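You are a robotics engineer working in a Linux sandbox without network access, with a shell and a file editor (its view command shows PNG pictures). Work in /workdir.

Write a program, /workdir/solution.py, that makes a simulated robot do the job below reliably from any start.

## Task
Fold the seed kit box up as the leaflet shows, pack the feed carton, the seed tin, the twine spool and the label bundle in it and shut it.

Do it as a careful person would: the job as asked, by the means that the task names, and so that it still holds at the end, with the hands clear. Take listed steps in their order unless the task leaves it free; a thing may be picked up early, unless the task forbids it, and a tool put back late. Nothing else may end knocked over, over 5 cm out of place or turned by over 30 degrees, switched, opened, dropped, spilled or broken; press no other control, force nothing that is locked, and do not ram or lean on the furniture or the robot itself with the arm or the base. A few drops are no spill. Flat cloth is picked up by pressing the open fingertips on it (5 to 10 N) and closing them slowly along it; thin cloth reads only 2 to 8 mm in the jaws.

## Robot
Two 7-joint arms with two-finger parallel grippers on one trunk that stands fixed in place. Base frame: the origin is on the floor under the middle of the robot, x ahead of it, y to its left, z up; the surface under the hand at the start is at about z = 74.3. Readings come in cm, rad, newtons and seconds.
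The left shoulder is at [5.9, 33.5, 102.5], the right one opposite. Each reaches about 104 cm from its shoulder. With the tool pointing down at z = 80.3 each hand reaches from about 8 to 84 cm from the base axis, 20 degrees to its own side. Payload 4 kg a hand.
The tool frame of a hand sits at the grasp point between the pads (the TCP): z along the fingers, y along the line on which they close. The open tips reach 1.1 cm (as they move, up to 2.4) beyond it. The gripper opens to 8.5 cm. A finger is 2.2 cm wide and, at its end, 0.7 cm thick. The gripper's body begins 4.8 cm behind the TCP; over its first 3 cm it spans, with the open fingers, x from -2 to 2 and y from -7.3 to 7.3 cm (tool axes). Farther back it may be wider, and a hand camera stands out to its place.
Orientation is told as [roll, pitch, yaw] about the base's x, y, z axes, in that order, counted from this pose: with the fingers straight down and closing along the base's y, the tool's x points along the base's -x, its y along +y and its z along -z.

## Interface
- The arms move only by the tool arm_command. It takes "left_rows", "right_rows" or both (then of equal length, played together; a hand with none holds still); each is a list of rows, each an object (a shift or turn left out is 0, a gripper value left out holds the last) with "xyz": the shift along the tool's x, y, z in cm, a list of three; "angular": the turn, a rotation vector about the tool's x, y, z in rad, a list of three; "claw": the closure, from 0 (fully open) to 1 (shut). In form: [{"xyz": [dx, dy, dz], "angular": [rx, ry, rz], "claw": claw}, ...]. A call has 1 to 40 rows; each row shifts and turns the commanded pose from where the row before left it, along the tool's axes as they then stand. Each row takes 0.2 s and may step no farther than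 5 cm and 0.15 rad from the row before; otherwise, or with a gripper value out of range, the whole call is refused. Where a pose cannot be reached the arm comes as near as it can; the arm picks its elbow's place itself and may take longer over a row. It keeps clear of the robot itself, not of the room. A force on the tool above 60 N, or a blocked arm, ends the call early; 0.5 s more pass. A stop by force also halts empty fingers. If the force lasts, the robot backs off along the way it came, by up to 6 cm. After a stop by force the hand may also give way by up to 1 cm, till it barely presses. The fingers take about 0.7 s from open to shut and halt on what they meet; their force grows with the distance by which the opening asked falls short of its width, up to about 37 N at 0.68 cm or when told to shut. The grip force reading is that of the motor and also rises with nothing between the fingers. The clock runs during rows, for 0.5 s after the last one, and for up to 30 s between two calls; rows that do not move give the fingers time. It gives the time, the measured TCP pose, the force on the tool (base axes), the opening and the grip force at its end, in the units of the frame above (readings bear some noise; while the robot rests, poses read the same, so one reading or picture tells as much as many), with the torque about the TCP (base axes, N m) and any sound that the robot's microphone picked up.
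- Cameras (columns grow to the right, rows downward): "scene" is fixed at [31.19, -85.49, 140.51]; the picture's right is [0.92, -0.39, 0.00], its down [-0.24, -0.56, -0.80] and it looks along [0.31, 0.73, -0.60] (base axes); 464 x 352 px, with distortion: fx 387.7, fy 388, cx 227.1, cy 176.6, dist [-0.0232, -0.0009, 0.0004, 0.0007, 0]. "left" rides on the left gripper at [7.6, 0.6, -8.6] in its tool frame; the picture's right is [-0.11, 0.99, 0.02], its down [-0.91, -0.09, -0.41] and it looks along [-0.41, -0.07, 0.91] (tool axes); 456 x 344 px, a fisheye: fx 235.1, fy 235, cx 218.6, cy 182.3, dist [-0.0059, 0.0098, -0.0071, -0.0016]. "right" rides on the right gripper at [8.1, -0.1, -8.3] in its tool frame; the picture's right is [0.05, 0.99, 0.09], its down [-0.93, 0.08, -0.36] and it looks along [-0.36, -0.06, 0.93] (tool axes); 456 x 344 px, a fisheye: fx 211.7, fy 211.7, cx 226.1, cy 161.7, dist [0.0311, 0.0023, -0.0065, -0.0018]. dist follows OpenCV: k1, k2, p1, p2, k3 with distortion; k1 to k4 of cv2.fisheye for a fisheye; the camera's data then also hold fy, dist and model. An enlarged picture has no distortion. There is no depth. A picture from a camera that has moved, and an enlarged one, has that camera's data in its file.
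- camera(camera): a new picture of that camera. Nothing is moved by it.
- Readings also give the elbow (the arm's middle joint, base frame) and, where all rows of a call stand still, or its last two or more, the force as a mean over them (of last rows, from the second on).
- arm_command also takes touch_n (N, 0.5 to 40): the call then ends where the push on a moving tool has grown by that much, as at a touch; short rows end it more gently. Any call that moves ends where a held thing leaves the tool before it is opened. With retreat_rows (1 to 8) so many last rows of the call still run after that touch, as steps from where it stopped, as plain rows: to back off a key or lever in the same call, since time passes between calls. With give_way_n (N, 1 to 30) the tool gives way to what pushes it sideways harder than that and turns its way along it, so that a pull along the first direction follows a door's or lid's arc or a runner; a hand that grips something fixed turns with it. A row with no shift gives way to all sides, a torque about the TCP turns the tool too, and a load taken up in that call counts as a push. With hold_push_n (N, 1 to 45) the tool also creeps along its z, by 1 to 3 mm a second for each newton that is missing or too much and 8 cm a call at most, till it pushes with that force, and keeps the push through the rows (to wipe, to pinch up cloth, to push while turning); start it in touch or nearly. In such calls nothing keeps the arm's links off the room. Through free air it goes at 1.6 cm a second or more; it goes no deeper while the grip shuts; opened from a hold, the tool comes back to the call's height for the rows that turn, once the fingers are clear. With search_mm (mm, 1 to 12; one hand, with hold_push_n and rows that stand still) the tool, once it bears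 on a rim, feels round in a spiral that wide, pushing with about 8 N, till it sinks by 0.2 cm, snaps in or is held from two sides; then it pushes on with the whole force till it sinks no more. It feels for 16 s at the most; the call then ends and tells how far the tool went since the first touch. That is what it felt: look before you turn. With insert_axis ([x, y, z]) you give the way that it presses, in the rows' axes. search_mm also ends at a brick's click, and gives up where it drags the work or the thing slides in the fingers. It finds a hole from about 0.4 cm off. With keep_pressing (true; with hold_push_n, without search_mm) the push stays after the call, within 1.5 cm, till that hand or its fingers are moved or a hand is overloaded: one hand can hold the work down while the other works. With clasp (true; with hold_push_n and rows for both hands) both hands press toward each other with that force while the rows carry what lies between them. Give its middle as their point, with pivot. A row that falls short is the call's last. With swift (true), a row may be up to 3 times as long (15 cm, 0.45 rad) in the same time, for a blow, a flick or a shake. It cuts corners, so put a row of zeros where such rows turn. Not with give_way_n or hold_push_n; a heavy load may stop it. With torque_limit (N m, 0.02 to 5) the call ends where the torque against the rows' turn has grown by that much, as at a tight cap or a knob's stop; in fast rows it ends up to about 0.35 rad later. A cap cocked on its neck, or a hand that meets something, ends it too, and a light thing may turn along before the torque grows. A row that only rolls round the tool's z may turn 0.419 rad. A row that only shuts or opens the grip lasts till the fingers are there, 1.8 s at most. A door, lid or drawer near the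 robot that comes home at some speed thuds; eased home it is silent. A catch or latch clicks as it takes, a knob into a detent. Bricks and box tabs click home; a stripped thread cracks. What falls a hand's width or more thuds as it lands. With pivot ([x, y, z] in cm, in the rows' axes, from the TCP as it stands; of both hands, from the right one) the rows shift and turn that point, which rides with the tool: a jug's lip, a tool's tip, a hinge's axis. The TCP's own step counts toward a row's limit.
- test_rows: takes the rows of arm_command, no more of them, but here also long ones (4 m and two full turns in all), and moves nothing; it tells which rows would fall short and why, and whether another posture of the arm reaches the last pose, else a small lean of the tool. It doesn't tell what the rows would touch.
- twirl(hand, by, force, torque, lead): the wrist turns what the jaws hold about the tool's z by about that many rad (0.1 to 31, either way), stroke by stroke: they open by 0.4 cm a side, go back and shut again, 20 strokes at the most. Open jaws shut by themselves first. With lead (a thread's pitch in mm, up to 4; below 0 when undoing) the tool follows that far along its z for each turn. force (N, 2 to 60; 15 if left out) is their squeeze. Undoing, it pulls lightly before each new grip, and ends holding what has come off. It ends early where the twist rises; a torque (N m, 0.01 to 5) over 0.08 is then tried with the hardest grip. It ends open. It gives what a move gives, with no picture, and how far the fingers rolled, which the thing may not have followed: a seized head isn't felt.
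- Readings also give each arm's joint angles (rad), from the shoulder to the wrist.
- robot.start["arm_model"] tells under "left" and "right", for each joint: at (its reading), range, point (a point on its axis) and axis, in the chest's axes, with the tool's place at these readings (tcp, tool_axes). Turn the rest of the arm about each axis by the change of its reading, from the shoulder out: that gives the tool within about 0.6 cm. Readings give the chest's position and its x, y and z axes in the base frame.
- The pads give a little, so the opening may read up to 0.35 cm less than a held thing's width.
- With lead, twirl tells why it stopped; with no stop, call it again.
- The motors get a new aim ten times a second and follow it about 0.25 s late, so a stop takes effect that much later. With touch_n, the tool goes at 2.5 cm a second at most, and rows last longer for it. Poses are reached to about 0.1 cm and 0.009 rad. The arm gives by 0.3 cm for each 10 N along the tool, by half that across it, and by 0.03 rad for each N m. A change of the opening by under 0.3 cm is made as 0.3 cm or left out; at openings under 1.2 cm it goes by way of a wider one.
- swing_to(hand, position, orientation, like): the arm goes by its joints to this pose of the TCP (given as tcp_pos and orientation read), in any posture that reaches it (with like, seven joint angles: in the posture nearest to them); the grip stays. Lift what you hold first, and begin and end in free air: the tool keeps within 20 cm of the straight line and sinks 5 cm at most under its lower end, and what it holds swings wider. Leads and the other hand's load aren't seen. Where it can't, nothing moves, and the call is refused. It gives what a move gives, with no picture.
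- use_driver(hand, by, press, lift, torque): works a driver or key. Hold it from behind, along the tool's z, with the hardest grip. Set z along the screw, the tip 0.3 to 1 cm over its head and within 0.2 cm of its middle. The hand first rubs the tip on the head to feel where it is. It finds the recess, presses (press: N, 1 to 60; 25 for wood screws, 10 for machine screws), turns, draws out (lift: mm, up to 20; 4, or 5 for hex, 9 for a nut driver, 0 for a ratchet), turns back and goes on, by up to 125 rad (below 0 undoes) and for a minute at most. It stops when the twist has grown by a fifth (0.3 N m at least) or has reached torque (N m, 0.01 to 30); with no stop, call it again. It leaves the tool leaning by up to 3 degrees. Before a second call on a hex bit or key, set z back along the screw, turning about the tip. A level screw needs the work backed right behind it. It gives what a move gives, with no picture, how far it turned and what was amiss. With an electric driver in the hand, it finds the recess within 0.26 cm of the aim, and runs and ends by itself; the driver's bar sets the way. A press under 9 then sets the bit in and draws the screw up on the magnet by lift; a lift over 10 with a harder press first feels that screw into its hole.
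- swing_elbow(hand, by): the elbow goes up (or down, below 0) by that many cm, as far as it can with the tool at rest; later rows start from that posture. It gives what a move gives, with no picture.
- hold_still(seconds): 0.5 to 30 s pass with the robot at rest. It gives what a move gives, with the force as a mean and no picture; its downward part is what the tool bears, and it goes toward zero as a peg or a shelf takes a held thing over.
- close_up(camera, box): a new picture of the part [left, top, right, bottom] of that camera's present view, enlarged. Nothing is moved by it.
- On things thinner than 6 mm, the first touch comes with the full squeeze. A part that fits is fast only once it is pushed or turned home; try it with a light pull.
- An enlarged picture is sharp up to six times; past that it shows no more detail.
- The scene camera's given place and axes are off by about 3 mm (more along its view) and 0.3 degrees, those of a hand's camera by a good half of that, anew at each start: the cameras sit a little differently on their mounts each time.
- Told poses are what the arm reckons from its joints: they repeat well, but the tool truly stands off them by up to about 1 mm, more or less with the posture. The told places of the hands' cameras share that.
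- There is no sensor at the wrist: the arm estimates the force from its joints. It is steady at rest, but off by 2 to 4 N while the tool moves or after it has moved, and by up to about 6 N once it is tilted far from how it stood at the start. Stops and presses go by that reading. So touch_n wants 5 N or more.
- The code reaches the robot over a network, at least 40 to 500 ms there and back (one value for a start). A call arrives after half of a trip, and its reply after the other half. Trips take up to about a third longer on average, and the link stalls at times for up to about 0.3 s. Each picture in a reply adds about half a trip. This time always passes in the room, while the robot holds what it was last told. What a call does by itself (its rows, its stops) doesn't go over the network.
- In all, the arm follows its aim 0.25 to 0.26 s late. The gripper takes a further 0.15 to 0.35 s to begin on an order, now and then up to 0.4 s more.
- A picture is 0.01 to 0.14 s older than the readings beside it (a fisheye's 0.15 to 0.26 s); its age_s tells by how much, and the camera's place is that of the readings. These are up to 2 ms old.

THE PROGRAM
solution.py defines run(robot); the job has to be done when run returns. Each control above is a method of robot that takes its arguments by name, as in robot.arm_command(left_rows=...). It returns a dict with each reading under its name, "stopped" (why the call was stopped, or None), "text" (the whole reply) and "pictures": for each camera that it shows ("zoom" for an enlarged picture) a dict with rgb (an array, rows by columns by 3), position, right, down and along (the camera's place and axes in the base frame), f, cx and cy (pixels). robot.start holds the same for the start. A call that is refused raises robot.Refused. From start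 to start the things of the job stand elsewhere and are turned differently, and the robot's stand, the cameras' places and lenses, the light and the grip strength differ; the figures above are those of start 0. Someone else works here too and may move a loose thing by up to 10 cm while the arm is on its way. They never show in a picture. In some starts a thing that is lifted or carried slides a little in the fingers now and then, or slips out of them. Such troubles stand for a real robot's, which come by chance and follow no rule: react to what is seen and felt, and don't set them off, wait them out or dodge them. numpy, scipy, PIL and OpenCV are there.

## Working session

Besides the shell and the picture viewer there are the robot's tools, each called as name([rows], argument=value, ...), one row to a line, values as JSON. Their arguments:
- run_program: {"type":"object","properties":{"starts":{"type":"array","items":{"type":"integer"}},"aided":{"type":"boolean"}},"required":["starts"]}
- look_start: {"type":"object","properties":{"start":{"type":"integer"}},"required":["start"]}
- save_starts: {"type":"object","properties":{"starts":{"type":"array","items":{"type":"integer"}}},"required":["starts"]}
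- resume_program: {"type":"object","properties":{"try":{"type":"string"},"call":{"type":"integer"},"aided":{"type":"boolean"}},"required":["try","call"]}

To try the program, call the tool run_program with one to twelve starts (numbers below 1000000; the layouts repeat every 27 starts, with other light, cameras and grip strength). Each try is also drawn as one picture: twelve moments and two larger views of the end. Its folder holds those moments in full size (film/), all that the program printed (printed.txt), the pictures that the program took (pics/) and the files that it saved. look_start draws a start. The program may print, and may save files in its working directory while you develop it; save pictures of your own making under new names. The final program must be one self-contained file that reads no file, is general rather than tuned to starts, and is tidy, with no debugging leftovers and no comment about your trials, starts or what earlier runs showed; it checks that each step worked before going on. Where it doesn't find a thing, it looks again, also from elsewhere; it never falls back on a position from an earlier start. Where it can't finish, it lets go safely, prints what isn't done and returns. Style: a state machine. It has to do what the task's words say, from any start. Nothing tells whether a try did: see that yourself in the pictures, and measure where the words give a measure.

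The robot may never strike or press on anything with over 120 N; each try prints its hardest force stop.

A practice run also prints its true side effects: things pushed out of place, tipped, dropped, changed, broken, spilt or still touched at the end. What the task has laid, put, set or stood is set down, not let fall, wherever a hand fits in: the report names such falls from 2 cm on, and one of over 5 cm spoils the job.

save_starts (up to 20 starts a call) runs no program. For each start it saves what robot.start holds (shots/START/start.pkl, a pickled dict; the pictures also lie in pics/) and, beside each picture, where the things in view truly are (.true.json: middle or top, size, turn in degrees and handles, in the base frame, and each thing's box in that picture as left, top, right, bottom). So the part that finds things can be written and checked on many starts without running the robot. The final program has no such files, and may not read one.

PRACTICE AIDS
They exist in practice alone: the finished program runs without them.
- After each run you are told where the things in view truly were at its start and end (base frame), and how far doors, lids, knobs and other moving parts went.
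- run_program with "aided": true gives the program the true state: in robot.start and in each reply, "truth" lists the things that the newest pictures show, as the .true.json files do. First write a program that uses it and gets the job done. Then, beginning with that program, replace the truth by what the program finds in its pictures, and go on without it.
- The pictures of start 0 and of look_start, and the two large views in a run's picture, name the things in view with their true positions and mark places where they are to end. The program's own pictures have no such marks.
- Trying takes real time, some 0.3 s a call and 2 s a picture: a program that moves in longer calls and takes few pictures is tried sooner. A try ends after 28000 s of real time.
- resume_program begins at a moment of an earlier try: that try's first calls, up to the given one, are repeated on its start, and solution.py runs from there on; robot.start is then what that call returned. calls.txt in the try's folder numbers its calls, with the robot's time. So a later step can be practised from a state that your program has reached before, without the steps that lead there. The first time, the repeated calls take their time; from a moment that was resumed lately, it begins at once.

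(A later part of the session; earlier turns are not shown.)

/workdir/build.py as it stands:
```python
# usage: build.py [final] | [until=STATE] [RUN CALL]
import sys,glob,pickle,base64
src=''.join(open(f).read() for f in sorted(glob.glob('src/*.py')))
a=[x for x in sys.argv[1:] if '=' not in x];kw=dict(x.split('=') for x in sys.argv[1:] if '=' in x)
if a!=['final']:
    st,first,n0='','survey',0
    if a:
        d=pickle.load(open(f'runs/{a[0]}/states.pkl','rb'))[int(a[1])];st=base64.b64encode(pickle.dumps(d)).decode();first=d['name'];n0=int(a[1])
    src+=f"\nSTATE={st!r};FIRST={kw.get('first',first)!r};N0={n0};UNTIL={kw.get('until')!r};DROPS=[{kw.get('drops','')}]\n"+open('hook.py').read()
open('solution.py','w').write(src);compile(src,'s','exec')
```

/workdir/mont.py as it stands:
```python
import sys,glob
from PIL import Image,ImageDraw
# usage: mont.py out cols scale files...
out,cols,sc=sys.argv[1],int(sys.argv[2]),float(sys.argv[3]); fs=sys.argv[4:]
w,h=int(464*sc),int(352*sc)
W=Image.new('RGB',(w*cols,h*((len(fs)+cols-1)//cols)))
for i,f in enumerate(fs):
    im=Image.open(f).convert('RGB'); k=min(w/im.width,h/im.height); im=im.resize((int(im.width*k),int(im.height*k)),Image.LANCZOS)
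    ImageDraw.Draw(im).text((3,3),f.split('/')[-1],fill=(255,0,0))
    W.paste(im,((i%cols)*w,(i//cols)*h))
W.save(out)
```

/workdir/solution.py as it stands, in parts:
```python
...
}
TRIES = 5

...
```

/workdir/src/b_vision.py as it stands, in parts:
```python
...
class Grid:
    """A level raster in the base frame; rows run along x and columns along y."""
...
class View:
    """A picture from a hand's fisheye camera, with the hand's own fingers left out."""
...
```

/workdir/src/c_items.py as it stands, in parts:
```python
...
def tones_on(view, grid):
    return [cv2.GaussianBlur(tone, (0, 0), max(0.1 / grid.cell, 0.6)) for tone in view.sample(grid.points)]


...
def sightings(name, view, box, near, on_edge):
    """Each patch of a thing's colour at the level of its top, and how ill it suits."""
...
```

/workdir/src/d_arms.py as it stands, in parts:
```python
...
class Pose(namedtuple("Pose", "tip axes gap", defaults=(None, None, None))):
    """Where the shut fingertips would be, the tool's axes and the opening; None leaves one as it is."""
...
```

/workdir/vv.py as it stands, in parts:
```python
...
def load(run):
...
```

```bash
cd /workdir && A=runs/065_start1897/pics; B=runs/065_start2987/pics; python3 mont.py v/m.png 4 1.0 $A/176_left.png $A/177_right.png $A/209_left.png $A/210_right.png $B/052_right.png $B/079_right.png $B/089_right.png $B/087_right.png; sed -n 140,330p src/b_vision.py; cat vv.py t9.py d.sh
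```

```text
def outline_points(view, box, skip):
    """Points of the box that lie on its outline in this view, and the outward normals there."""
    grid = Grid(box.origin, (50, 50), 0.25)
    clear = grid.distance(view.silhouette(box, grid))
    points, normals = [np.zeros((0, 3))], [np.zeros((0, 3))]
    for name, slab in box.slabs().items():
        if name in skip:
            continue
        seen = view.cast(box.to_base(slab), grid.z)
        for i in range(slab.shape[1]):
            along = seen[1, i] - seen[1, i - 1]
            count = int(np.linalg.norm(along) / 0.7)
            if count == 0:
                continue
            share = (np.arange(count)[:, None] + 0.5) / count
            for normal in np.outer((-1, 1), np.cross(along, Z)) / np.linalg.norm(along):
                face = slab[np.argmax(seen[:, i] @ normal)]
                edge = face[i - 1] + share * (face[i] - face[i - 1])
                free = grid.read(clear, view.cast(box.to_base(edge), grid.z) + 1.2 * normal) > 0.9
                points.append(edge[free])
                normals.append(np.tile(normal, (free.sum(), 1)))
    return np.concatenate(points), np.concatenate(normals)


def match_outline(view, box, skip, span):
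    """Outline points, their normals, where the picture shows them, and how many were in view."""
    points, normals = outline_points(view, box, skip)
    offsets = np.arange(-span - 0.3, span + 0.31, 0.05)
    lines = view.cast(box.to_base(points), box.origin[2])[:, None] + offsets[:, None] * normals[:, None]
    warm = view.sample(lines)[0]
    visible = np.isfinite(warm).all(axis=1)
    warm = np.clip(np.nan_to_num(warm), 0, 1.1)
    fall = -ndimage.gaussian_filter1d(warm, 3, axis=1, order=1)
    rows, at = np.arange(len(points)), fall[:, 6:-6].argmax(axis=1) + 6
    inside, outside = warm[rows, at - 6], warm[rows, at + 6]
    good = visible & (inside > 0.65) & (inside - outside > 0.25)
    return points[good], normals[good], lines[rows, at][good], visible.sum()


def fit_box(views, box, skip=(), free_height=False):
    """Fits the outline to the pictures; gives the box and the share of the outline that agrees."""
    def placed(x):
        return Box((x[0], x[1], x[3] if free_height else box.origin[2]), x[2], box.folds)

    def misses(x):
        trial = placed(x)
        return np.concatenate([
            ((view.cast(trial.to_base(points), box.origin[2]) - seen) * normals).sum(axis=1)
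            for view, (points, normals, seen, _) in zip(views, matches)])

    for span in (1.5, 1.0, 0.6, 0.6):
        matches = [match_outline(view, box, skip, span) for view in views]
        if sum(len(match[0]) for match in matches) < 20:
            return box, 0.0
        fit = least_squares(misses, [*box.origin[:2], box.heading, box.origin[2]],
                            loss="cauchy", f_scale=span / 4)
        box = placed(fit.x)
    return box, (np.abs(fit.fun) < 0.35).sum() / sum(match[3] for match in matches)


def find_table_edge(views, box):
    """The table's near edge as the line x = edge[0] * y + edge[1]."""
    grid = Grid((38, 0, box.origin[2]), (20, 50), 0.2)
    steps = 0
    for view in views:
        warm = np.clip(view.sample(grid.points)[0], -0.1, 0.6)
        warm[grid.distance(view.silhouette(box, grid)) < 1] = np.nan
        for width in (1.5, 6):
            steps = steps - width * np.nan_to_num(ndimage.gaussian_filter1d(warm, width, 0, 1, truncate=2))
    ys, xs = grid.points[0, :, 1], np.arange(22, 54, 0.1)
    slopes = np.arange(-0.2, 0.2, 0.004)
    scores = [grid.read(steps, np.dstack(np.broadcast_arrays(xs[:, None] + slope * ys, ys))).sum(axis=1)
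              for slope in slopes]
    i, j = np.unravel_index(np.argmax(scores), np.shape(scores))
    return np.array([slopes[i], xs[j]])


def calibrate(views, box):
    """How each camera sits off its told place, such that all views agree on the flat blank."""
    def misses(x):
        trial = box.moved(*x[:3])
        gaps = [x[3:] / 0.2 * 0.25]
        for view, (points, normals, seen, _), (eye, frame) in zip(views, matches, told):
            view.remount(x[3:].reshape(2, 6)[HANDS.index(view.hand)])
            seen = view.cast(view.eye + (seen - eye) @ frame.T @ view.frame, box.origin[2])
            gaps.append(((view.cast(trial.to_base(points), box.origin[2]) - seen) * normals).sum(axis=1))
        return np.concatenate(gaps)

    matches = [match_outline(view, fit_box([view], box)[0], (), 0.6) for view in views]
    told = [(view.eye, view.frame) for view in views]
    x = least_squares(misses, [*box.origin[:2], box.heading, *np.zeros(12)], loss="cauchy", f_scale=0.2).x
    misses(x)
    return dict(zip(HANDS, x[3:].reshape(2, 6)))


# saved views of a run: load(run) -> list of views with .n .T .box
from tv import *
def load(run):
    vs=[]
    for n,h,pic,pose,T,m,t,b in pickle.load(open(f'runs/{run}/views.pkl','rb')):
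        v=View(h,pic,Pose(*pose),m,t);v.n,v.T,v.box=n,T,b and Box(*b);vs.append(v)
    if vs[0].n==1:
        for h in HANDS:
            t=learn_tones([v for v in vs[:6] if v.hand==h],vs[6].box)
            for v in vs:
                if v.hand==h: v.tones=t
    return vs
def draw(v,box=None,s=1.4):
    im=cv2.resize(v.picture['rgb'][...,::-1],None,fx=s,fy=s).copy()
    for slab in (box or v.box).slabs().values():
        q=(box or v.box).to_base(slab[1]);q=np.concatenate([np.linspace(q[i-1],q[i],8) for i in range(len(q))])
        cv2.polylines(im,[np.int32((v.project(q)[0]+.5)*s)],1,(0,0,255),1)
    return im
if __name__=='__main__':
    vs=[v for v in load(sys.argv[1]) if int(sys.argv[2])<=v.n<=int(sys.argv[3])];print([v.n for v in vs])
    cv2.imwrite('v/m.png',np.hstack([draw(v) for v in vs]))
# close-view accuracy of find_item over all runs (cached in v/close.pkl)
from vv import *
import os
np.set_printoptions(precision=2,suppress=True)
def cases():
    out=[]
    for r in sorted(glob.glob('runs/0[4-9]*_start*/views.pkl')):
        run=r.split('/')[1]
        if int(run[:3])<49: continue
        try: vs=load(run)
        except Exception as e: continue
        for v in vs:
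            if v.box is None or v.pose.tip[2]-v.box.origin[2]>15: continue
            ns=[n for n in KINDS if n in v.T and 'centre' in v.T[n]]
            if not ns: continue
            low=v.pose.tip[2]-v.box.origin[2]<9
            aim=v.pose.tip[:2]+((0,0) if low else (6,0))
            n=min(ns,key=lambda n:np.linalg.norm(np.array(v.T[n]['centre'][:2])-aim))
            out.append((run,v,n,low,aim))
    return out
if __name__=='__main__':
    R={}
    for run,v,n,low,aim in cases():
        t=v.T[n];c=np.array(t['centre']);inb=(abs(v.box.from_base(c)[:2])<9).all()
        s=find_item(n,[v],v.box,aim)
        if s is None: print('none',run,v.n,n,low,inb,t['tilt']);continue
        e=np.linalg.norm(s.foot[:2]-c[:2]);a=0 if n[:2] in('se','tw') else abs(wrap(2*(s.across-t['yaw']-90))/2);w=s.width-t['size'][1]
        R.setdefault((n,'low' if low else 'box' if inb else 'hov'),[]).append((e,a,w,s.misfit))
        if e>.6 or a>6 or s.on_edge: print(run,v.n,n,low,inb,np.array([e,a,w,s.misfit]))
    for k,r in sorted(R.items()): r=np.array(r);print(k,len(r),'mean',r.mean(0),'max',r.max(0),'minw',r[:,2].min().round(2))
# usage: d.sh RUN FROM TO [sed-extra]
awk -v a=$2 -v b=$3 '$1>=a && $1<=b && $1!="=="' runs/$1/detail.txt | cut -d'|' -f1 | sed -E "s/ arm_ [a-z_]*//; s/  */ /g; s/\[ /[/g; $4"
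```

View /workdir/v/m.png

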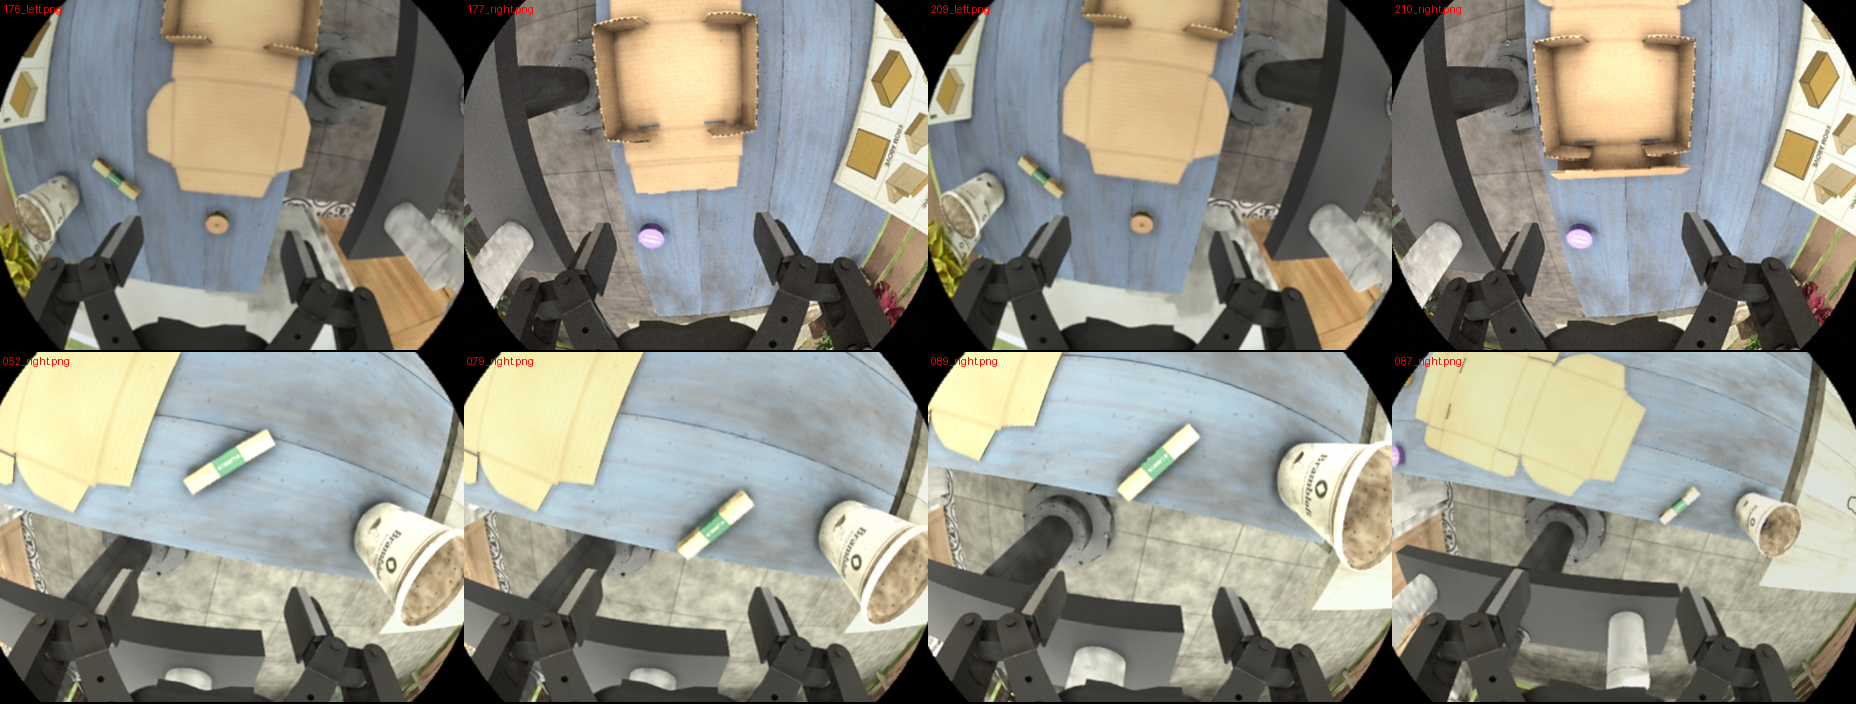

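```bash
cd /workdir && python3 build.py until=latch && sed -i 's/^TRIES = 5/TRIES = 3/' solution.py && grep -E "roll_front" runs/063_start34/detail.txt | head -3 | cut -c1-60
```

```text
147 swin roll_front_wall:1227 l [-28.5   8.7  28.2] F[ 1 -1 
148 swin roll_front_wall:1227 l [-28.5   8.7  28.2] F[ 2 -1 
149 arm_ roll_front_wall:1228 l [-2.  10.   2.8] F[0 0 1] w4
```

run_program(starts=[1897,2987], aided=true)

```text
start 1897: the program ran to its end; ended at 528 s after 182 calls; force stops 0; side effects: none; picture: runs/066_start1897/film.png
truly, at the start (base frame, cm): seed kit box middle [51.8, -6.9, 73.6], turned 20.0 degrees; feed carton middle [70.8, -41.9, 74.5], turned -141.0 degrees; seed kit box inside top [51.7, -6.7, 73.8], turned 20.0 degrees; seed tin middle [41.6, -32.0, 74.5], turned 163.0 degrees; twine spool middle [49.4, 34.9, 74.5], turned 5.0 degrees; label bundle middle [66.7, 26.6, 74.3], turned -37.0 degrees; seed kit box left front ear middle [43.9, -21.2, 73.6], turned to -0.0 degrees (shut 90.0, open 0.0); seed kit box wall top middle [56.5, -19.9, 73.6], turned to -0.0 degrees (shut 90.0, open 0.0); seed kit box front wall middle [55.5, -17.1, 73.6], turned to -0.0 degrees (shut 90.0, open 0.0); seed kit box inner wall middle [57.5, -22.6, 73.6], turned to -0.0 degrees (shut 90.0, open 0.0); seed kit box right lid wing middle [55.0, 17.1, 73.6], turned to 0.0 degrees (shut 90.0, open 0.0); seed kit box left side middle [40.2, -11.1, 73.6], turned to 0.0 degrees (shut 90.0, open 0.0); seed kit box lid middle [44.6, 12.9, 73.6], turned to -0.0 degrees (shut 90.0, open 0.0); seed kit box right back ear middle [59.7, 7.4, 73.6], turned to 0.0 degrees (shut 90.0, open 0.0); seed kit box back wall middle [48.1, 3.3,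 73.6], turned to -0.0 degrees (shut 90.0, open 0.0); seed kit box lid flap middle [41.2, 22.2, 73.6], turned to 0.0 degrees (shut 90.0, open 0.0)
truly, at the end (base frame, cm): seed kit box middle [49.4, -2.8, 73.6], turned 1.0 degrees; feed carton middle [70.8, -41.9, 74.5], turned -141.0 degrees; seed kit box inside top [49.4, -2.6, 73.8], turned 1.0 degrees; seed tin middle [41.6, -32.0, 74.5], turned 163.0 degrees; twine spool middle [49.3, 35.9, 74.5], turned 8.0 degrees; label bundle middle [69.7, 29.2, 74.3], turned -37.0 degrees; seed kit box wall top middle [49.5, -10.6, 79.0], turned to 75.1 degrees (shut 90.0, open 0.0); seed kit box inner wall middle [49.5, -10.2, 76.5], turned to 103.9 degrees (shut 90.0, open 0.0); seed kit box front wall middle [49.5, -11.0, 76.3], turned to 89.7 degrees (shut 90.0, open 0.0); seed kit box left front ear middle [42.7, -10.8, 76.3], turned to 89.6 degrees (shut 90.0, open 0.0); seed kit box right front ear middle [56.3, -10.5, 76.3], turned to 89.6 degrees (shut 90.0, open 0.0); seed kit box left side middle [39.6, -3.0, 76.3], turned to 88.5 degrees (shut 90.0, open 0.0); seed kit box right side middle [59.1, -2.6, 76.3], turned to 88.5 degrees (shut 90.0, open 0.0); seed kit box lid middle [48.9, 18.3, 73.6], turned to -0.0 degrees (shut 90.0, open 0.0); seed kit box lid flap middle [48.7, 28.2, 73.6], turned to 0.6 degrees (shut 90.0, open 0.0); seed kit box left back ear middle [42.4, 4.9, 76.3], turned to 89.7 degrees (shut 90.0, open 0.0)
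truly, parts that move: seed kit box left front ear turns from 90 (shut) to 0 (open) degrees: -0 at the start, -0.8 to 140.4 on the way, 89.6 at the end; seed kit box wall top turns from 90 (shut) to 0 (open) degrees: -0 at the start, -0 to 97.4 on the way, 75.1 at the end; seed kit box front wall turns from 90 (shut) to 0 (open) degrees: -0 at the start, -0 to 90.6 on the way, 89.7 at the end; seed kit box inner wall turns from 90 (shut) to 0 (open) degrees: -0 at the start, -0 to 108.4 on the way, 103.9 at the end; seed kit box right lid wing turns from 90 (shut) to 0 (open) degrees: 0 at the start, 0 to 0.7 on the way, 0.7 at the end; seed kit box left side turns from 90 (shut) to 0 (open) degrees: 0 at the start, -5.8 to 134.1 on the way, 88.5 at the end; seed kit box lid turns from 90 (shut) to 0 (open) degrees: -0 at the start, -0.1 to 5.9 on the way, -0 at the end; seed kit box right back ear turns from 90 (shut) to 0 (open) degrees: 0 at the start, -19.6 to 152.2 on the way, 89.7 at the end
  TEXT 22 make_room:1086 stopped in row 6 (left hand): the held thing left the tool; the commanded pose is now the measured one
15-23 make_room err [ 0.02 -0.03] -0.3 t0 q0.81 
Trying to put the things out of the blank's way: the thing has slipped out of the fingers.
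box [49.28 -2.83 73.42] -88.46429075033957 edge [ 0.  36.7] feed c [ 39.6 -20.5   1.1] seed t [29.   8.5  1.1] twine  [-38.7  -1.1   1.1] label  [-31.5 -21.3   0.9]

start 2987: the program ran to its end; ended at 511 s after 182 calls; force stops 0; side effects: none; picture: runs/066_start2987/film.png
truly, at the start (base frame, cm): seed kit box middle [60.4, 3.7, 74.1], turned 163.0 degrees; feed carton middle [70.6, 27.3, 75.0], turned 174.0 degrees; seed kit box inside top [60.4, 3.5, 74.3], turned 163.0 degrees; seed tin middle [48.3, 33.0, 75.0], turned 90.0 degrees; twine spool middle [72.2, -20.5, 74.9], turned 4.0 degrees; label bundle middle [47.0, -36.2, 74.8], turned 128.0 degrees; seed kit box lid middle [54.2, -16.5, 74.1], turned to 0.0 degrees (shut 90.0, open 0.0); seed kit box lid flap middle [51.3, -25.9, 74.1], turned to 0.0 degrees (shut 90.0, open 0.0); seed kit box right lid wing middle [43.4, -13.5, 74.1], turned to 0.0 degrees (shut 90.0, open 0.0); seed kit box right front ear middle [51.8, 17.6, 74.1], turned to -0.0 degrees (shut 90.0, open 0.0); seed kit box left lid wing middle [64.9, -20.1, 74.1], turned to 0.0 degrees (shut 90.0, open 0.0); seed kit box back wall middle [57.2, -6.7, 74.1], turned to -0.0 degrees (shut 90.0, open 0.0); seed kit box inner wall middle [65.3, 19.7, 74.1], turned to -0.0 degrees (shut 90.0, open 0.0); seed kit box wall top middle [64.5, 16.9, 74.1], turned to -0.0 degrees (shut 90.0, open 0.0); seed kit box right back ear middle [45.5, -3.0, 74.1], turned to 0.0 degrees (shut 90.0, open 0.0); seed kit box front wall middle [63.6, 14.0, 74.1], turned to -0.0 degrees (shut 90.0, open 0.0)
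truly, at the end (base frame, cm): seed kit box middle [51.4, 2.6, 74.1], turned 180.0 degrees; feed carton middle [70.5, 29.5, 75.0], turned 175.0 degrees; seed kit box inside top [51.4, 2.4, 74.3], turned 180.0 degrees; seed tin middle [48.3, 33.0, 75.0], turned 90.0 degrees; twine spool middle [72.8, -24.4, 74.9], turned 4.0 degrees; label bundle middle [47.8, -39.7, 74.8], turned 129.0 degrees; seed kit box wall top middle [51.5, 10.4, 79.5], turned to 75.5 degrees (shut 90.0, open 0.0); seed kit box inner wall middle [51.5, 10.0, 77.0], turned to 103.5 degrees (shut 90.0, open 0.0); seed kit box front wall middle [51.5, 10.7, 76.8], turned to 89.7 degrees (shut 90.0, open 0.0); seed kit box left front ear middle [58.3, 10.4, 76.8], turned to 89.6 degrees (shut 90.0, open 0.0); seed kit box right side middle [41.7, 2.6, 76.8], turned to 88.5 degrees (shut 90.0, open 0.0); seed kit box left side middle [61.1, 2.5, 76.8], turned to 88.5 degrees (shut 90.0, open 0.0); seed kit box lid middle [51.3, -18.6, 74.1], turned to 0.0 degrees (shut 90.0, open 0.0); seed kit box lid flap middle [51.3, -28.4, 74.1], turned to 0.5 degrees (shut 90.0, open 0.0); seed kit box right back ear middle [44.6, -5.2, 76.8], turned to 89.7 degrees (shut 90.0, open 0.0); seed kit box left back ear middle [58.2, -5.3, 76.8], turned to 89.5 degrees (shut 90.0, open 0.0)
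truly, parts that move: seed kit box lid turns from 90 (shut) to 0 (open) degrees: 0 at the start, 0 to 0.1 on the way, 0 at the end; seed kit box lid flap turns from 90 (shut) to 0 (open) degrees: 0 at the start, 0 to 0.6 on the way, 0.5 at the end; seed kit box right lid wing turns from 90 (shut) to 0 (open) degrees: 0 at the start, -0.2 to 0.9 on the way, 0.9 at the end; seed kit box right front ear turns from 90 (shut) to 0 (open) degrees: -0 at the start, -0.5 to 140.8 on the way, 89.6 at the end; seed kit box left lid wing turns from 90 (shut) to 0 (open) degrees: 0 at the start, 0 to 1 on the way, 1 at the end; seed kit box back wall turns from 90 (shut) to 0 (open) degrees: -0 at the start, -1.5 to 10.1 on the way, -0 at the end; seed kit box inner wall turns from 90 (shut) to 0 (open) degrees: -0 at the start, -0 to 108.1 on the way, 103.5 at the end; seed kit box wall top turns from 90 (shut) to 0 (open) degrees: -0 at the start, -0 to 98.1 on the way, 75.5 at the end
box [51.35  2.65 73.98] 89.84116507907655 edge [ 0.1 39.7] feed c [ 26.9 -19.1   1. ] seed t [30.3  3.1  1. ] twine  [-27.  -21.5   0.9] label  [-42.4   3.4   0.8]
```

```bash
cd /workdir && grep -E "roll_front" runs/066_start1897/detail.txt | cut -d'|' -f1 | sed -E "s/ arm_ [a-z_]*//; s/  */ /g; s/\[ /[/g; s/Lbe.. Rbe..//" | head -18; cat > probe.py <<'E'
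def run(robot):
    s=robot.start
    for h in ('left','right'): print(h,s[h+'_tcp_pos'],s[h+'_contact_force'],s[h+'_grip_width'],s[h+'_grasp_force'])
    print(s.get('stopped'),[l[:200] for l in s['text'].split('\n') if not l.startswith(('time_s','left','right','chest'))])
    r=robot.camera(camera='scene')
    print(*[f"{t['name'][13:]} {t.get('now',(t.get('centre'),t.get('yaw'),t.get('tilt')))};" for t in r['truth'] if t['name'].startswith('seed kit')])
    robot.camera(camera='left');robot.camera(camera='right')
E
cp probe.py solution.py
```

```text
157 swin roll_front_wall:1226 l [-29.1 8.4 28.2] F[1 -1 -1] w8.52 g0 r [8.9 0. 21.9] F[0 0 0] w8.48 g0 err [0.02 -0.08] 0.2 t0 Ls80 Rs84 Lfe83 Rfe83  F1 Lw1 Rw1 
158 swin roll_front_wall:1226 l [-29.1 8.4 28.2] F[0 0 0] w8.52 g0 r [22.8 9.2 28.2] F[-1 -1 -2] w8.48 g0 err [0.02 -0.08] 0.2 t0 Ls80 Rs84 Lfe83 Rfe83  F1 Lw1 Rw1 
159:1227 l [-2. 10.1 2.9] F[0 -1 0] w4.24 g0 r [22.1 0.1 4. ] F[-1 0 1] w0.0 g33 err [0.02 -0.08] 0.2 t0 Ls80 Rs84 Lfe83 Rfe83  F1 Lw1 Rw1 
160:1229 l [-2. 10.1 2.9] F[0 -1 0] w0.28 g36 r [22.1 0.1 4. ] F[-1 0 1] w0.0 g33 err [-0.08 -0.08] 0.2 t0 Ls80 Rs84 Lfe83 Rfe83  F1 Lw1 Rw1 
161:1230 l [-3. 9.6 4.7] F[1 0 1] w0.28 g36 r [22.1 0.1 4. ] F[-1 0 1] w0.0 g33 err [-0.48 -0.19] 0.2 t14 Ls90 Rs84 Lfe83 Rfe83  F1 B10 Lw1 Rw1 
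162:1231 l [-3. 9.6 4.6] F[1 0 0] w0.28 g35 r [18.8 -3. 1.5] F[-1 2 1] w0.0 g33 err [-0.48 -0.19] 0.2 t14 Ls90 Rs84 Lfe83 Rfe83  F1 B11 Lw1 Rw1 
163:1233 l [-2.1 9.6 3. ] F[-5 2 12] w0.28 g36 r [18.9 -3. 1.5] F[1 0 1] w0.0 g31 err [-0.28 -0.28] 1.2 t1 Ls90 Rs84 Lfe83 Rfe83  F10 T6 I5 Lw1 Rw1 
164:1234 l [-2. 9.3 2.9] F[0 1 10] w0.32 g36 r [4.6 -3. 9.3] F[2 2 2] w0.0 g30 err [-0.37 -0.49] 1.2 t0 Ls89 Rs83 Lfe91 Rfe93  F91 T30 I13 Lw1 Rw1 
165:1234 l [-1.9 9.3 2.9] F[-3 -1 10] w0.32 g35 r [4. -2.9 2.8] F[-4 1 4] w0.0 g32 err [-0.17 -0.38] 1.2 t0 Ls90 Rs90 Lfe90 Rfe92  F90 T97 I46 Lw1 Rw1 
166:1235 l [-1.9 9.3 2.9] F[-1 0 0] w2.48 g0 r [4.1 -3. 2.7] F[-1 1 4] w0.0 g33 err [0.23 -0.48] 0.2 t0 Ls90 Rs90 Lfe90 Rfe90  F90 T97 I43 Lw1 Rw1 
167:1235 l [-5. 9.9 10.4] F[-1 0 -1] w2.48 g0 r [4.2 -3. 2.7] F[-1 1 4] w0.0 g33 err [0.33 -0.47] 0.2 t0 Ls90 Rs90 Lfe90 Rfe90  F90 T97 I43 Lw1 Rw1 
168:1236 l [6.3 4.6 2.2] F[-1 1 0] w5.0 g0 r [4.3 -3. 2.7] F[-1 0 2] w0.0 g33 err [0.63 -0.57] -0.8 t0 Ls90 Rs90 Lfe90 Rfe90  F90 T97 I41 Lw1 Rw1 
169:1238 l [7.6 4.6 2.3] F[0 -1 2] w0.92 g40 r [4.3 -3. 2.6] F[-1 0 0] w0.0 g33 err [-0.27 -0.58] 0.2 t0 Ls88 Rs88 Lfe90 Rfe90  F90 T72 I108 Lw1 Rw1 
170:1240 l [7.6 4.7 2.3] F[0 0 3] w0.92 g41 r [7.2 -5. 1.2] F[1 0 1] w4.64 g0 err [-0.27 -0.58] 0.2 t0 Ls88 Rs88 Lfe90 Rfe90  F90 T72 I108 Lw1 Rw1 
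171:1241 l [7.6 4.7 2.3] F[1 0 0] w0.92 g41 r [7.7 -5. 1.2] F[-2 -1 0] w0.92 g40 err [-0.17 -0.58] 0.2 t0 Ls88 Rs88 Lfe90 Rfe90  F90 T72 I108 Lw1 Rw1 
172:1243 l [7.6 4.7 2.3] F[1 0 2] w0.92 g41 r [7.7 -5. 1.2] F[-2 -1 0] w3.0 g0 err [-0.17 -0.58] 0.2 t0 Ls88 Rs88 Lfe90 Rfe90  F90 T72 I108 Lw1 Rw1 
173:1243 l [7.6 4.7 2.3] F[-1 3 2] w0.92 g41 r [7.6 -7.1 9. ] F[0 -1 0] w3.0 g0 err [-0.17 -0.58] 0.2 t0 Ls88 Rs88 Lfe90 Rfe90  F90 T72 I108 Lw1 Rw1 
174:1244 l [7.6 4.7 2.3] F[0 1 -1] w3.0 g0 r [7.6 -7.1 8.9] F[-1 -1 0] w3.0 g0 err [-0.17 -0.58] 0.2 t0 Ls88 Rs88 Lfe90 Rfe90  F90 T75 I104 Lw1 Rw1 
```

resume_program(try="065_start1897", call=183, aided=true)

```text
start 1897: the program ran to its end; ended at 554 s after 3 calls; force stops 0; side effects: kit box left side is still touched; picture: runs/067_start1897/film.png
truly, at the start (base frame, cm): seed kit box middle [51.8, -6.9, 73.6], turned 20.0 degrees; feed carton middle [70.8, -41.9, 74.5], turned -141.0 degrees; seed kit box inside top [51.7, -6.7, 73.8], turned 20.0 degrees; seed tin middle [41.6, -32.0, 74.5], turned 163.0 degrees; twine spool middle [49.4, 34.9, 74.5], turned 5.0 degrees; label bundle middle [66.7, 26.6, 74.3], turned -37.0 degrees; seed kit box left front ear middle [43.9, -21.2, 73.6], turned to -0.0 degrees (shut 90.0, open 0.0); seed kit box wall top middle [56.5, -19.9, 73.6], turned to -0.0 degrees (shut 90.0, open 0.0); seed kit box front wall middle [55.5, -17.1, 73.6], turned to -0.0 degrees (shut 90.0, open 0.0); seed kit box inner wall middle [57.5, -22.6, 73.6], turned to -0.0 degrees (shut 90.0, open 0.0); seed kit box right lid wing middle [55.0, 17.1, 73.6], turned to 0.0 degrees (shut 90.0, open 0.0); seed kit box left side middle [40.2, -11.1, 73.6], turned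 to 0.0 degrees (shut 90.0, open 0.0); seed kit box lid middle [44.6, 12.9, 73.6], turned to -0.0 degrees (shut 90.0, open 0.0); seed kit box right back ear middle [59.7, 7.4, 73.6], turned to 0.0 degrees (shut 90.0, open 0.0); seed kit box back wall middle [48.1, 3.3, 73.6], turned to -0.0 degrees (shut 90.0, open 0.0); seed kit box lid flap middle [41.2, 22.2, 73.6], turned to 0.0 degrees (shut 90.0, open 0.0)
truly, at the end (base frame, cm): seed kit box middle [50.6, -5.8, 73.6], turned -1.0 degrees; seed kit box inside top [50.6, -5.6, 73.8], turned -1.0 degrees; seed tin middle [41.6, -32.0, 74.5], turned 163.0 degrees; twine spool middle [49.3, 36.4, 74.5], turned 5.0 degrees; label bundle middle [69.7, 29.3, 74.3], turned -37.0 degrees; seed kit box left side middle [40.9, -5.6, 76.3], turned to 89.3 degrees (shut 90.0, open 0.0); seed kit box right front ear middle [57.4, -14.0, 76.5], turned to 83.5 degrees (shut 90.0, open 0.0); seed kit box left back ear middle [44.0, 2.2, 76.3], turned to 89.7 degrees (shut 90.0, open 0.0); seed kit box inner wall middle [50.4, -15.6, 80.4], turned to 23.5 degrees (shut 90.0, open 0.0); seed kit box front wall middle [50.4, -15.7, 75.6], turned to 49.2 degrees (shut 90.0, open 0.0); seed kit box right side middle [60.4, -5.9, 76.3], turned to 85.7 degrees (shut 90.0, open 0.0); seed kit box wall top middle [50.4, -17.3, 78.0], turned to 54.6 degrees (shut 90.0, open 0.0); seed kit box left front ear middle [43.7, -13.6, 76.3], turned to 86.6 degrees (shut 90.0, open 0.0); seed kit box right back ear middle [57.6, 2.0, 76.5], turned to 89.5 degrees (shut 90.0, open 0.0); seed kit box back wall middle [50.8, 5.1, 73.6], turned to 0.0 degrees (shut 90.0, open 0.0); seed kit box left lid wing middle [39.7, 15.9, 73.7], turned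 to 1.3 degrees (shut 90.0, open 0.0)
truly, parts that move: seed kit box left front ear turns from 90 (shut) to 0 (open) degrees: -0 at the start, -1 to 140.9 on the way, 86.6 at the end; seed kit box wall top turns from 90 (shut) to 0 (open) degrees: -0 at the start, -0 to 97.8 on the way, 54.6 at the end; seed kit box front wall turns from 90 (shut) to 0 (open) degrees: -0 at the start, -0 to 90.6 on the way, 49.2 at the end; seed kit box inner wall turns from 90 (shut) to 0 (open) degrees: -0 at the start, -0 to 46.8 on the way, 23.5 at the end; seed kit box right lid wing turns from 90 (shut) to 0 (open) degrees: 0 at the start, 0 to 0.8 on the way, 0.8 at the end; seed kit box left side turns from 90 (shut) to 0 (open) degrees: 0 at the start, -5.2 to 134.3 on the way, 89.3 at the end; seed kit box lid turns from 90 (shut) to 0 (open) degrees: -0 at the start, -0 to 0.1 on the way, 0 at the end; seed kit box right back ear turns from 90 (shut) to 0 (open) degrees: 0 at the start, -19.2 to 152 on the way, 89.5 at the end
left [40.87, -2.55, 78.48] [2.2, 1.4, 9.1] 0.28 36.1
right [53.95, -10.12, 78.34] [1.0, 0.9, 0.8] 0.0 32.7
None []
 ([50.6, -5.7, 73.6], -1.0, 0); inside (None, -1.0, None); left side 89.3; right front ear 83.5; left back ear 89.7; inner wall 23.5; front wall 49.2; wall top 54.6; right side 85.7; left front ear 86.6; right back ear 89.5; back wall 0.0;
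```

```bash
cd /workdir
python3 - <<'E'
import glob,re
for f in sorted(glob.glob('runs/0[56]*/detail.txt')):
    if f[5:8]<'058': continue
    L=[l.split('|')[0] for l in open(f) if 'arm_ roll_front' in l]
    if len(L)<11: continue
    g=lambda l:(re.search(r'err \[(.*?)\]',l).group(1).split()[0],re.search(r' F\d+ T\d+ I\d+',l).group(0),re.findall(r'F\[(.*?)\]',l)[0 if 'w0.0' in l.split(' r ')[0] else 1])
    print(f[5:18],*g(L[6]),'|',*g(L[9]),'|',g(L[10])[1])
E
cat > un.py <<'E'
# views from the pictures of an unaided run, with mounts/tones of a logged run on the same start
from vv import *
import json
def pic_view(run,name,ref):
    j=json.load(open(f'runs/{run}/pics/{name}.json'));h=name[4:]
    r=[v for v in ref if v.hand==h][-1]
    p={**r.picture,**{k:np.array(j[k]) for k in ('position','right','down','along')},'rgb':cv2.imread(f'runs/{run}/pics/{name}.png')[...,::-1]}
    F=lambda q:np.array([q[k] for k in ('right','down','along')]).T
    R=F(p)@F(r.picture).T
    return View(h,p,Pose(p['position']+R@(r.pose.tip-r.picture['position']),R@r.pose.axes,8.5),ref.mounts[h],r.tones)
class Ref(list): pass
def ref_of(run):
    ref=Ref(load(run));ref.mounts=list(pickle.load(open(f'runs/{run}/states.pkl','rb')).values())[-1]['mounts'];return ref
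E
cat runs/065_start2987/pics/089_right.json | tr -d ' \n' | cut -c1-400; echo; head -5 tv.py
python3 - <<'E'
from un import *
ref=ref_of('066_start2987');box=ref[8].box
ims=[]
for n in ('079_right','089_right'):
    v=pic_view('065_start2987',n,ref);near=np.array([40.2,-39.4])
    print(n,list(sightings('label bundle',v,box,near,False)))
    g=Grid((*near,box.origin[2]+1.7),(16,16),.08);w,gr,l=tones_on(v,g)
    ims.append(np.dstack([0*w,(gr>.09)&(w<.7),w>.45]).astype(np.uint8)*255)
cv2.imwrite('v/m.png',np.hstack(ims))
E
```

```text
058_start10/d -0.33  F90 T98 I40 -2  0  7 | 0.07  F90 T97 I39 -1  0  5 |  F90 T97 I39
058_start15/d -0.25  F90 T98 I40 -3 -1  5 | 0.15  F90 T97 I39 -1 -2  4 |  F90 T98 I39
058_start16/d -0.24  F90 T98 I39 -2  2  6 | 0.46  F90 T97 I37 -1  3  3 |  F90 T97 I37
058_start18/d -0.21  F90 T98 I40 -2  2  8 | 0.09  F90 T97 I39 -1  1  6 |  F90 T97 I39
058_start46/d -0.23  F90 T98 I43 -2  1  2 | 0.27  F90 T97 I41 -2  1  1 |  F90 T97 I41
058_start54/d -0.13  F90 T98 I42 -2  0  4 | 0.27  F90 T97 I40 -2  0  3 |  F90 T97 I40
058_start61/d -0.3  F90 T98 I40 -1  2  6 | 0.1  F90 T97 I39 0 2 4 |  F90 T97 I39
058_start8/de -0.24  F90 T98 I44 -4  2  6 | 0.26  F90 T97 I41 -2  1  3 |  F90 T97 I41
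059_start15/d -0.16  F90 T98 I38 -2 -1  6 | 0.04  F90 T98 I38 -1 -1  5 |  F89 T76 I93
059_start28/d -0.07  F90 T98 I41 -2  0  5 | 0.23  F90 T97 I40 -2  0  4 |  F89 T83 I83
059_start32/d -0.26  F90 T98 I45 -2  0  6 | 0.54  F90 T97 I41 -1  0  4 |  F89 T88 I76
059_start34/d -0.11  F90 T98 I42 -3  0  4 | 0.29  F90 T97 I40 -2 -2  2 |  F90 T72 I108
059_start46/d -0.29  F90 T98 I43 -1  2  3 | 0.11  F90 T97 I42 -1  2  2 |  F89 T84 I81
059_start8/de -0.28  F90 T98 I43 -3  1  7 | 0.02  F90 T97 I41 -3  1  5 |  F89 T80 I87
063_start127/ -0.28  F90 T98 I41 -2  0  7 | 0.02  F90 T97 I41 -2 -1  5 |  F89 T91 I72
063_start15/d -0.18  F90 T98 I46 -1  1  5 | 0.62  F90 T97 I42 0 0 3 |  F90 T72 I108
063_start28/d -0.06  F90 T98 I40 -3  0  6 | 0.24  F90 T98 I40 -3  1  4 |  F90 T69 I109
063_start34/d -0.23  F90 T98 I43 -5  0  3 | 0.17  F90 T97 I41 -3  0  2 |  F90 T72 I108
066_start1897 -0.17  F90 T97 I46 -4  1  4 | 0.63  F90 T97 I41 -1  0  2 |  F90 T72 I108
066_start2987 -0.26  F90 T98 I41 -3 -1  3 | 0.14  F90 T97 I40 -3 -2  2 |  F90 T72 I108
{"position":[42.58,-38.9,96.6],"right":[0.1091,-0.9941,-0.005],"down":[-0.9186,-0.1026,0.3815],"along":[-0.3798,-0.0371,-0.9243],"f":220.1,"cx":222.1,"cy":170.1,"fy":220.1,"dist":[0.0069,0.0177,-0.0064,-0.0015],"model":"fisheye","age_s":0.243}

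import pickle,json,glob,time,sys
for f in sorted(glob.glob('src/[a-d]_*.py')): exec(open(f).read())
np.set_printoptions(precision=2,suppress=True,linewidth=200)
NAMES=('feed carton','seed tin','twine spool','label bundle')
def truth(s):
079_right [Sighting(misfit=np.float64(1.6004448050292663), foot=array([ 41.66, -53.79,  73.98]), across=np.float64(-87.1211804709099), length=np.float64(6.429995128847458), width=np.float64(3.296942914714912), on_edge=False)]
089_right [Sighting(misfit=np.float64(1.6760633447918418), foot=array([ 34.67, -24.38,  73.98]), across=np.float64(-98.99952373343146), length=np.float64(6.938149665782975), width=np.float64(1.9121836268275503), on_edge=False), Sighting(misfit=np.float64(1.5924882428752056), foot=array([ 41.26, -53.79,  73.98]), across=np.float64(-85.70252801899339), length=np.float64(6.2488976026511205), width=np.float64(2.941533354155134), on_edge=False)]<stdin>:8: RuntimeWarning: invalid value encountered in cast
```

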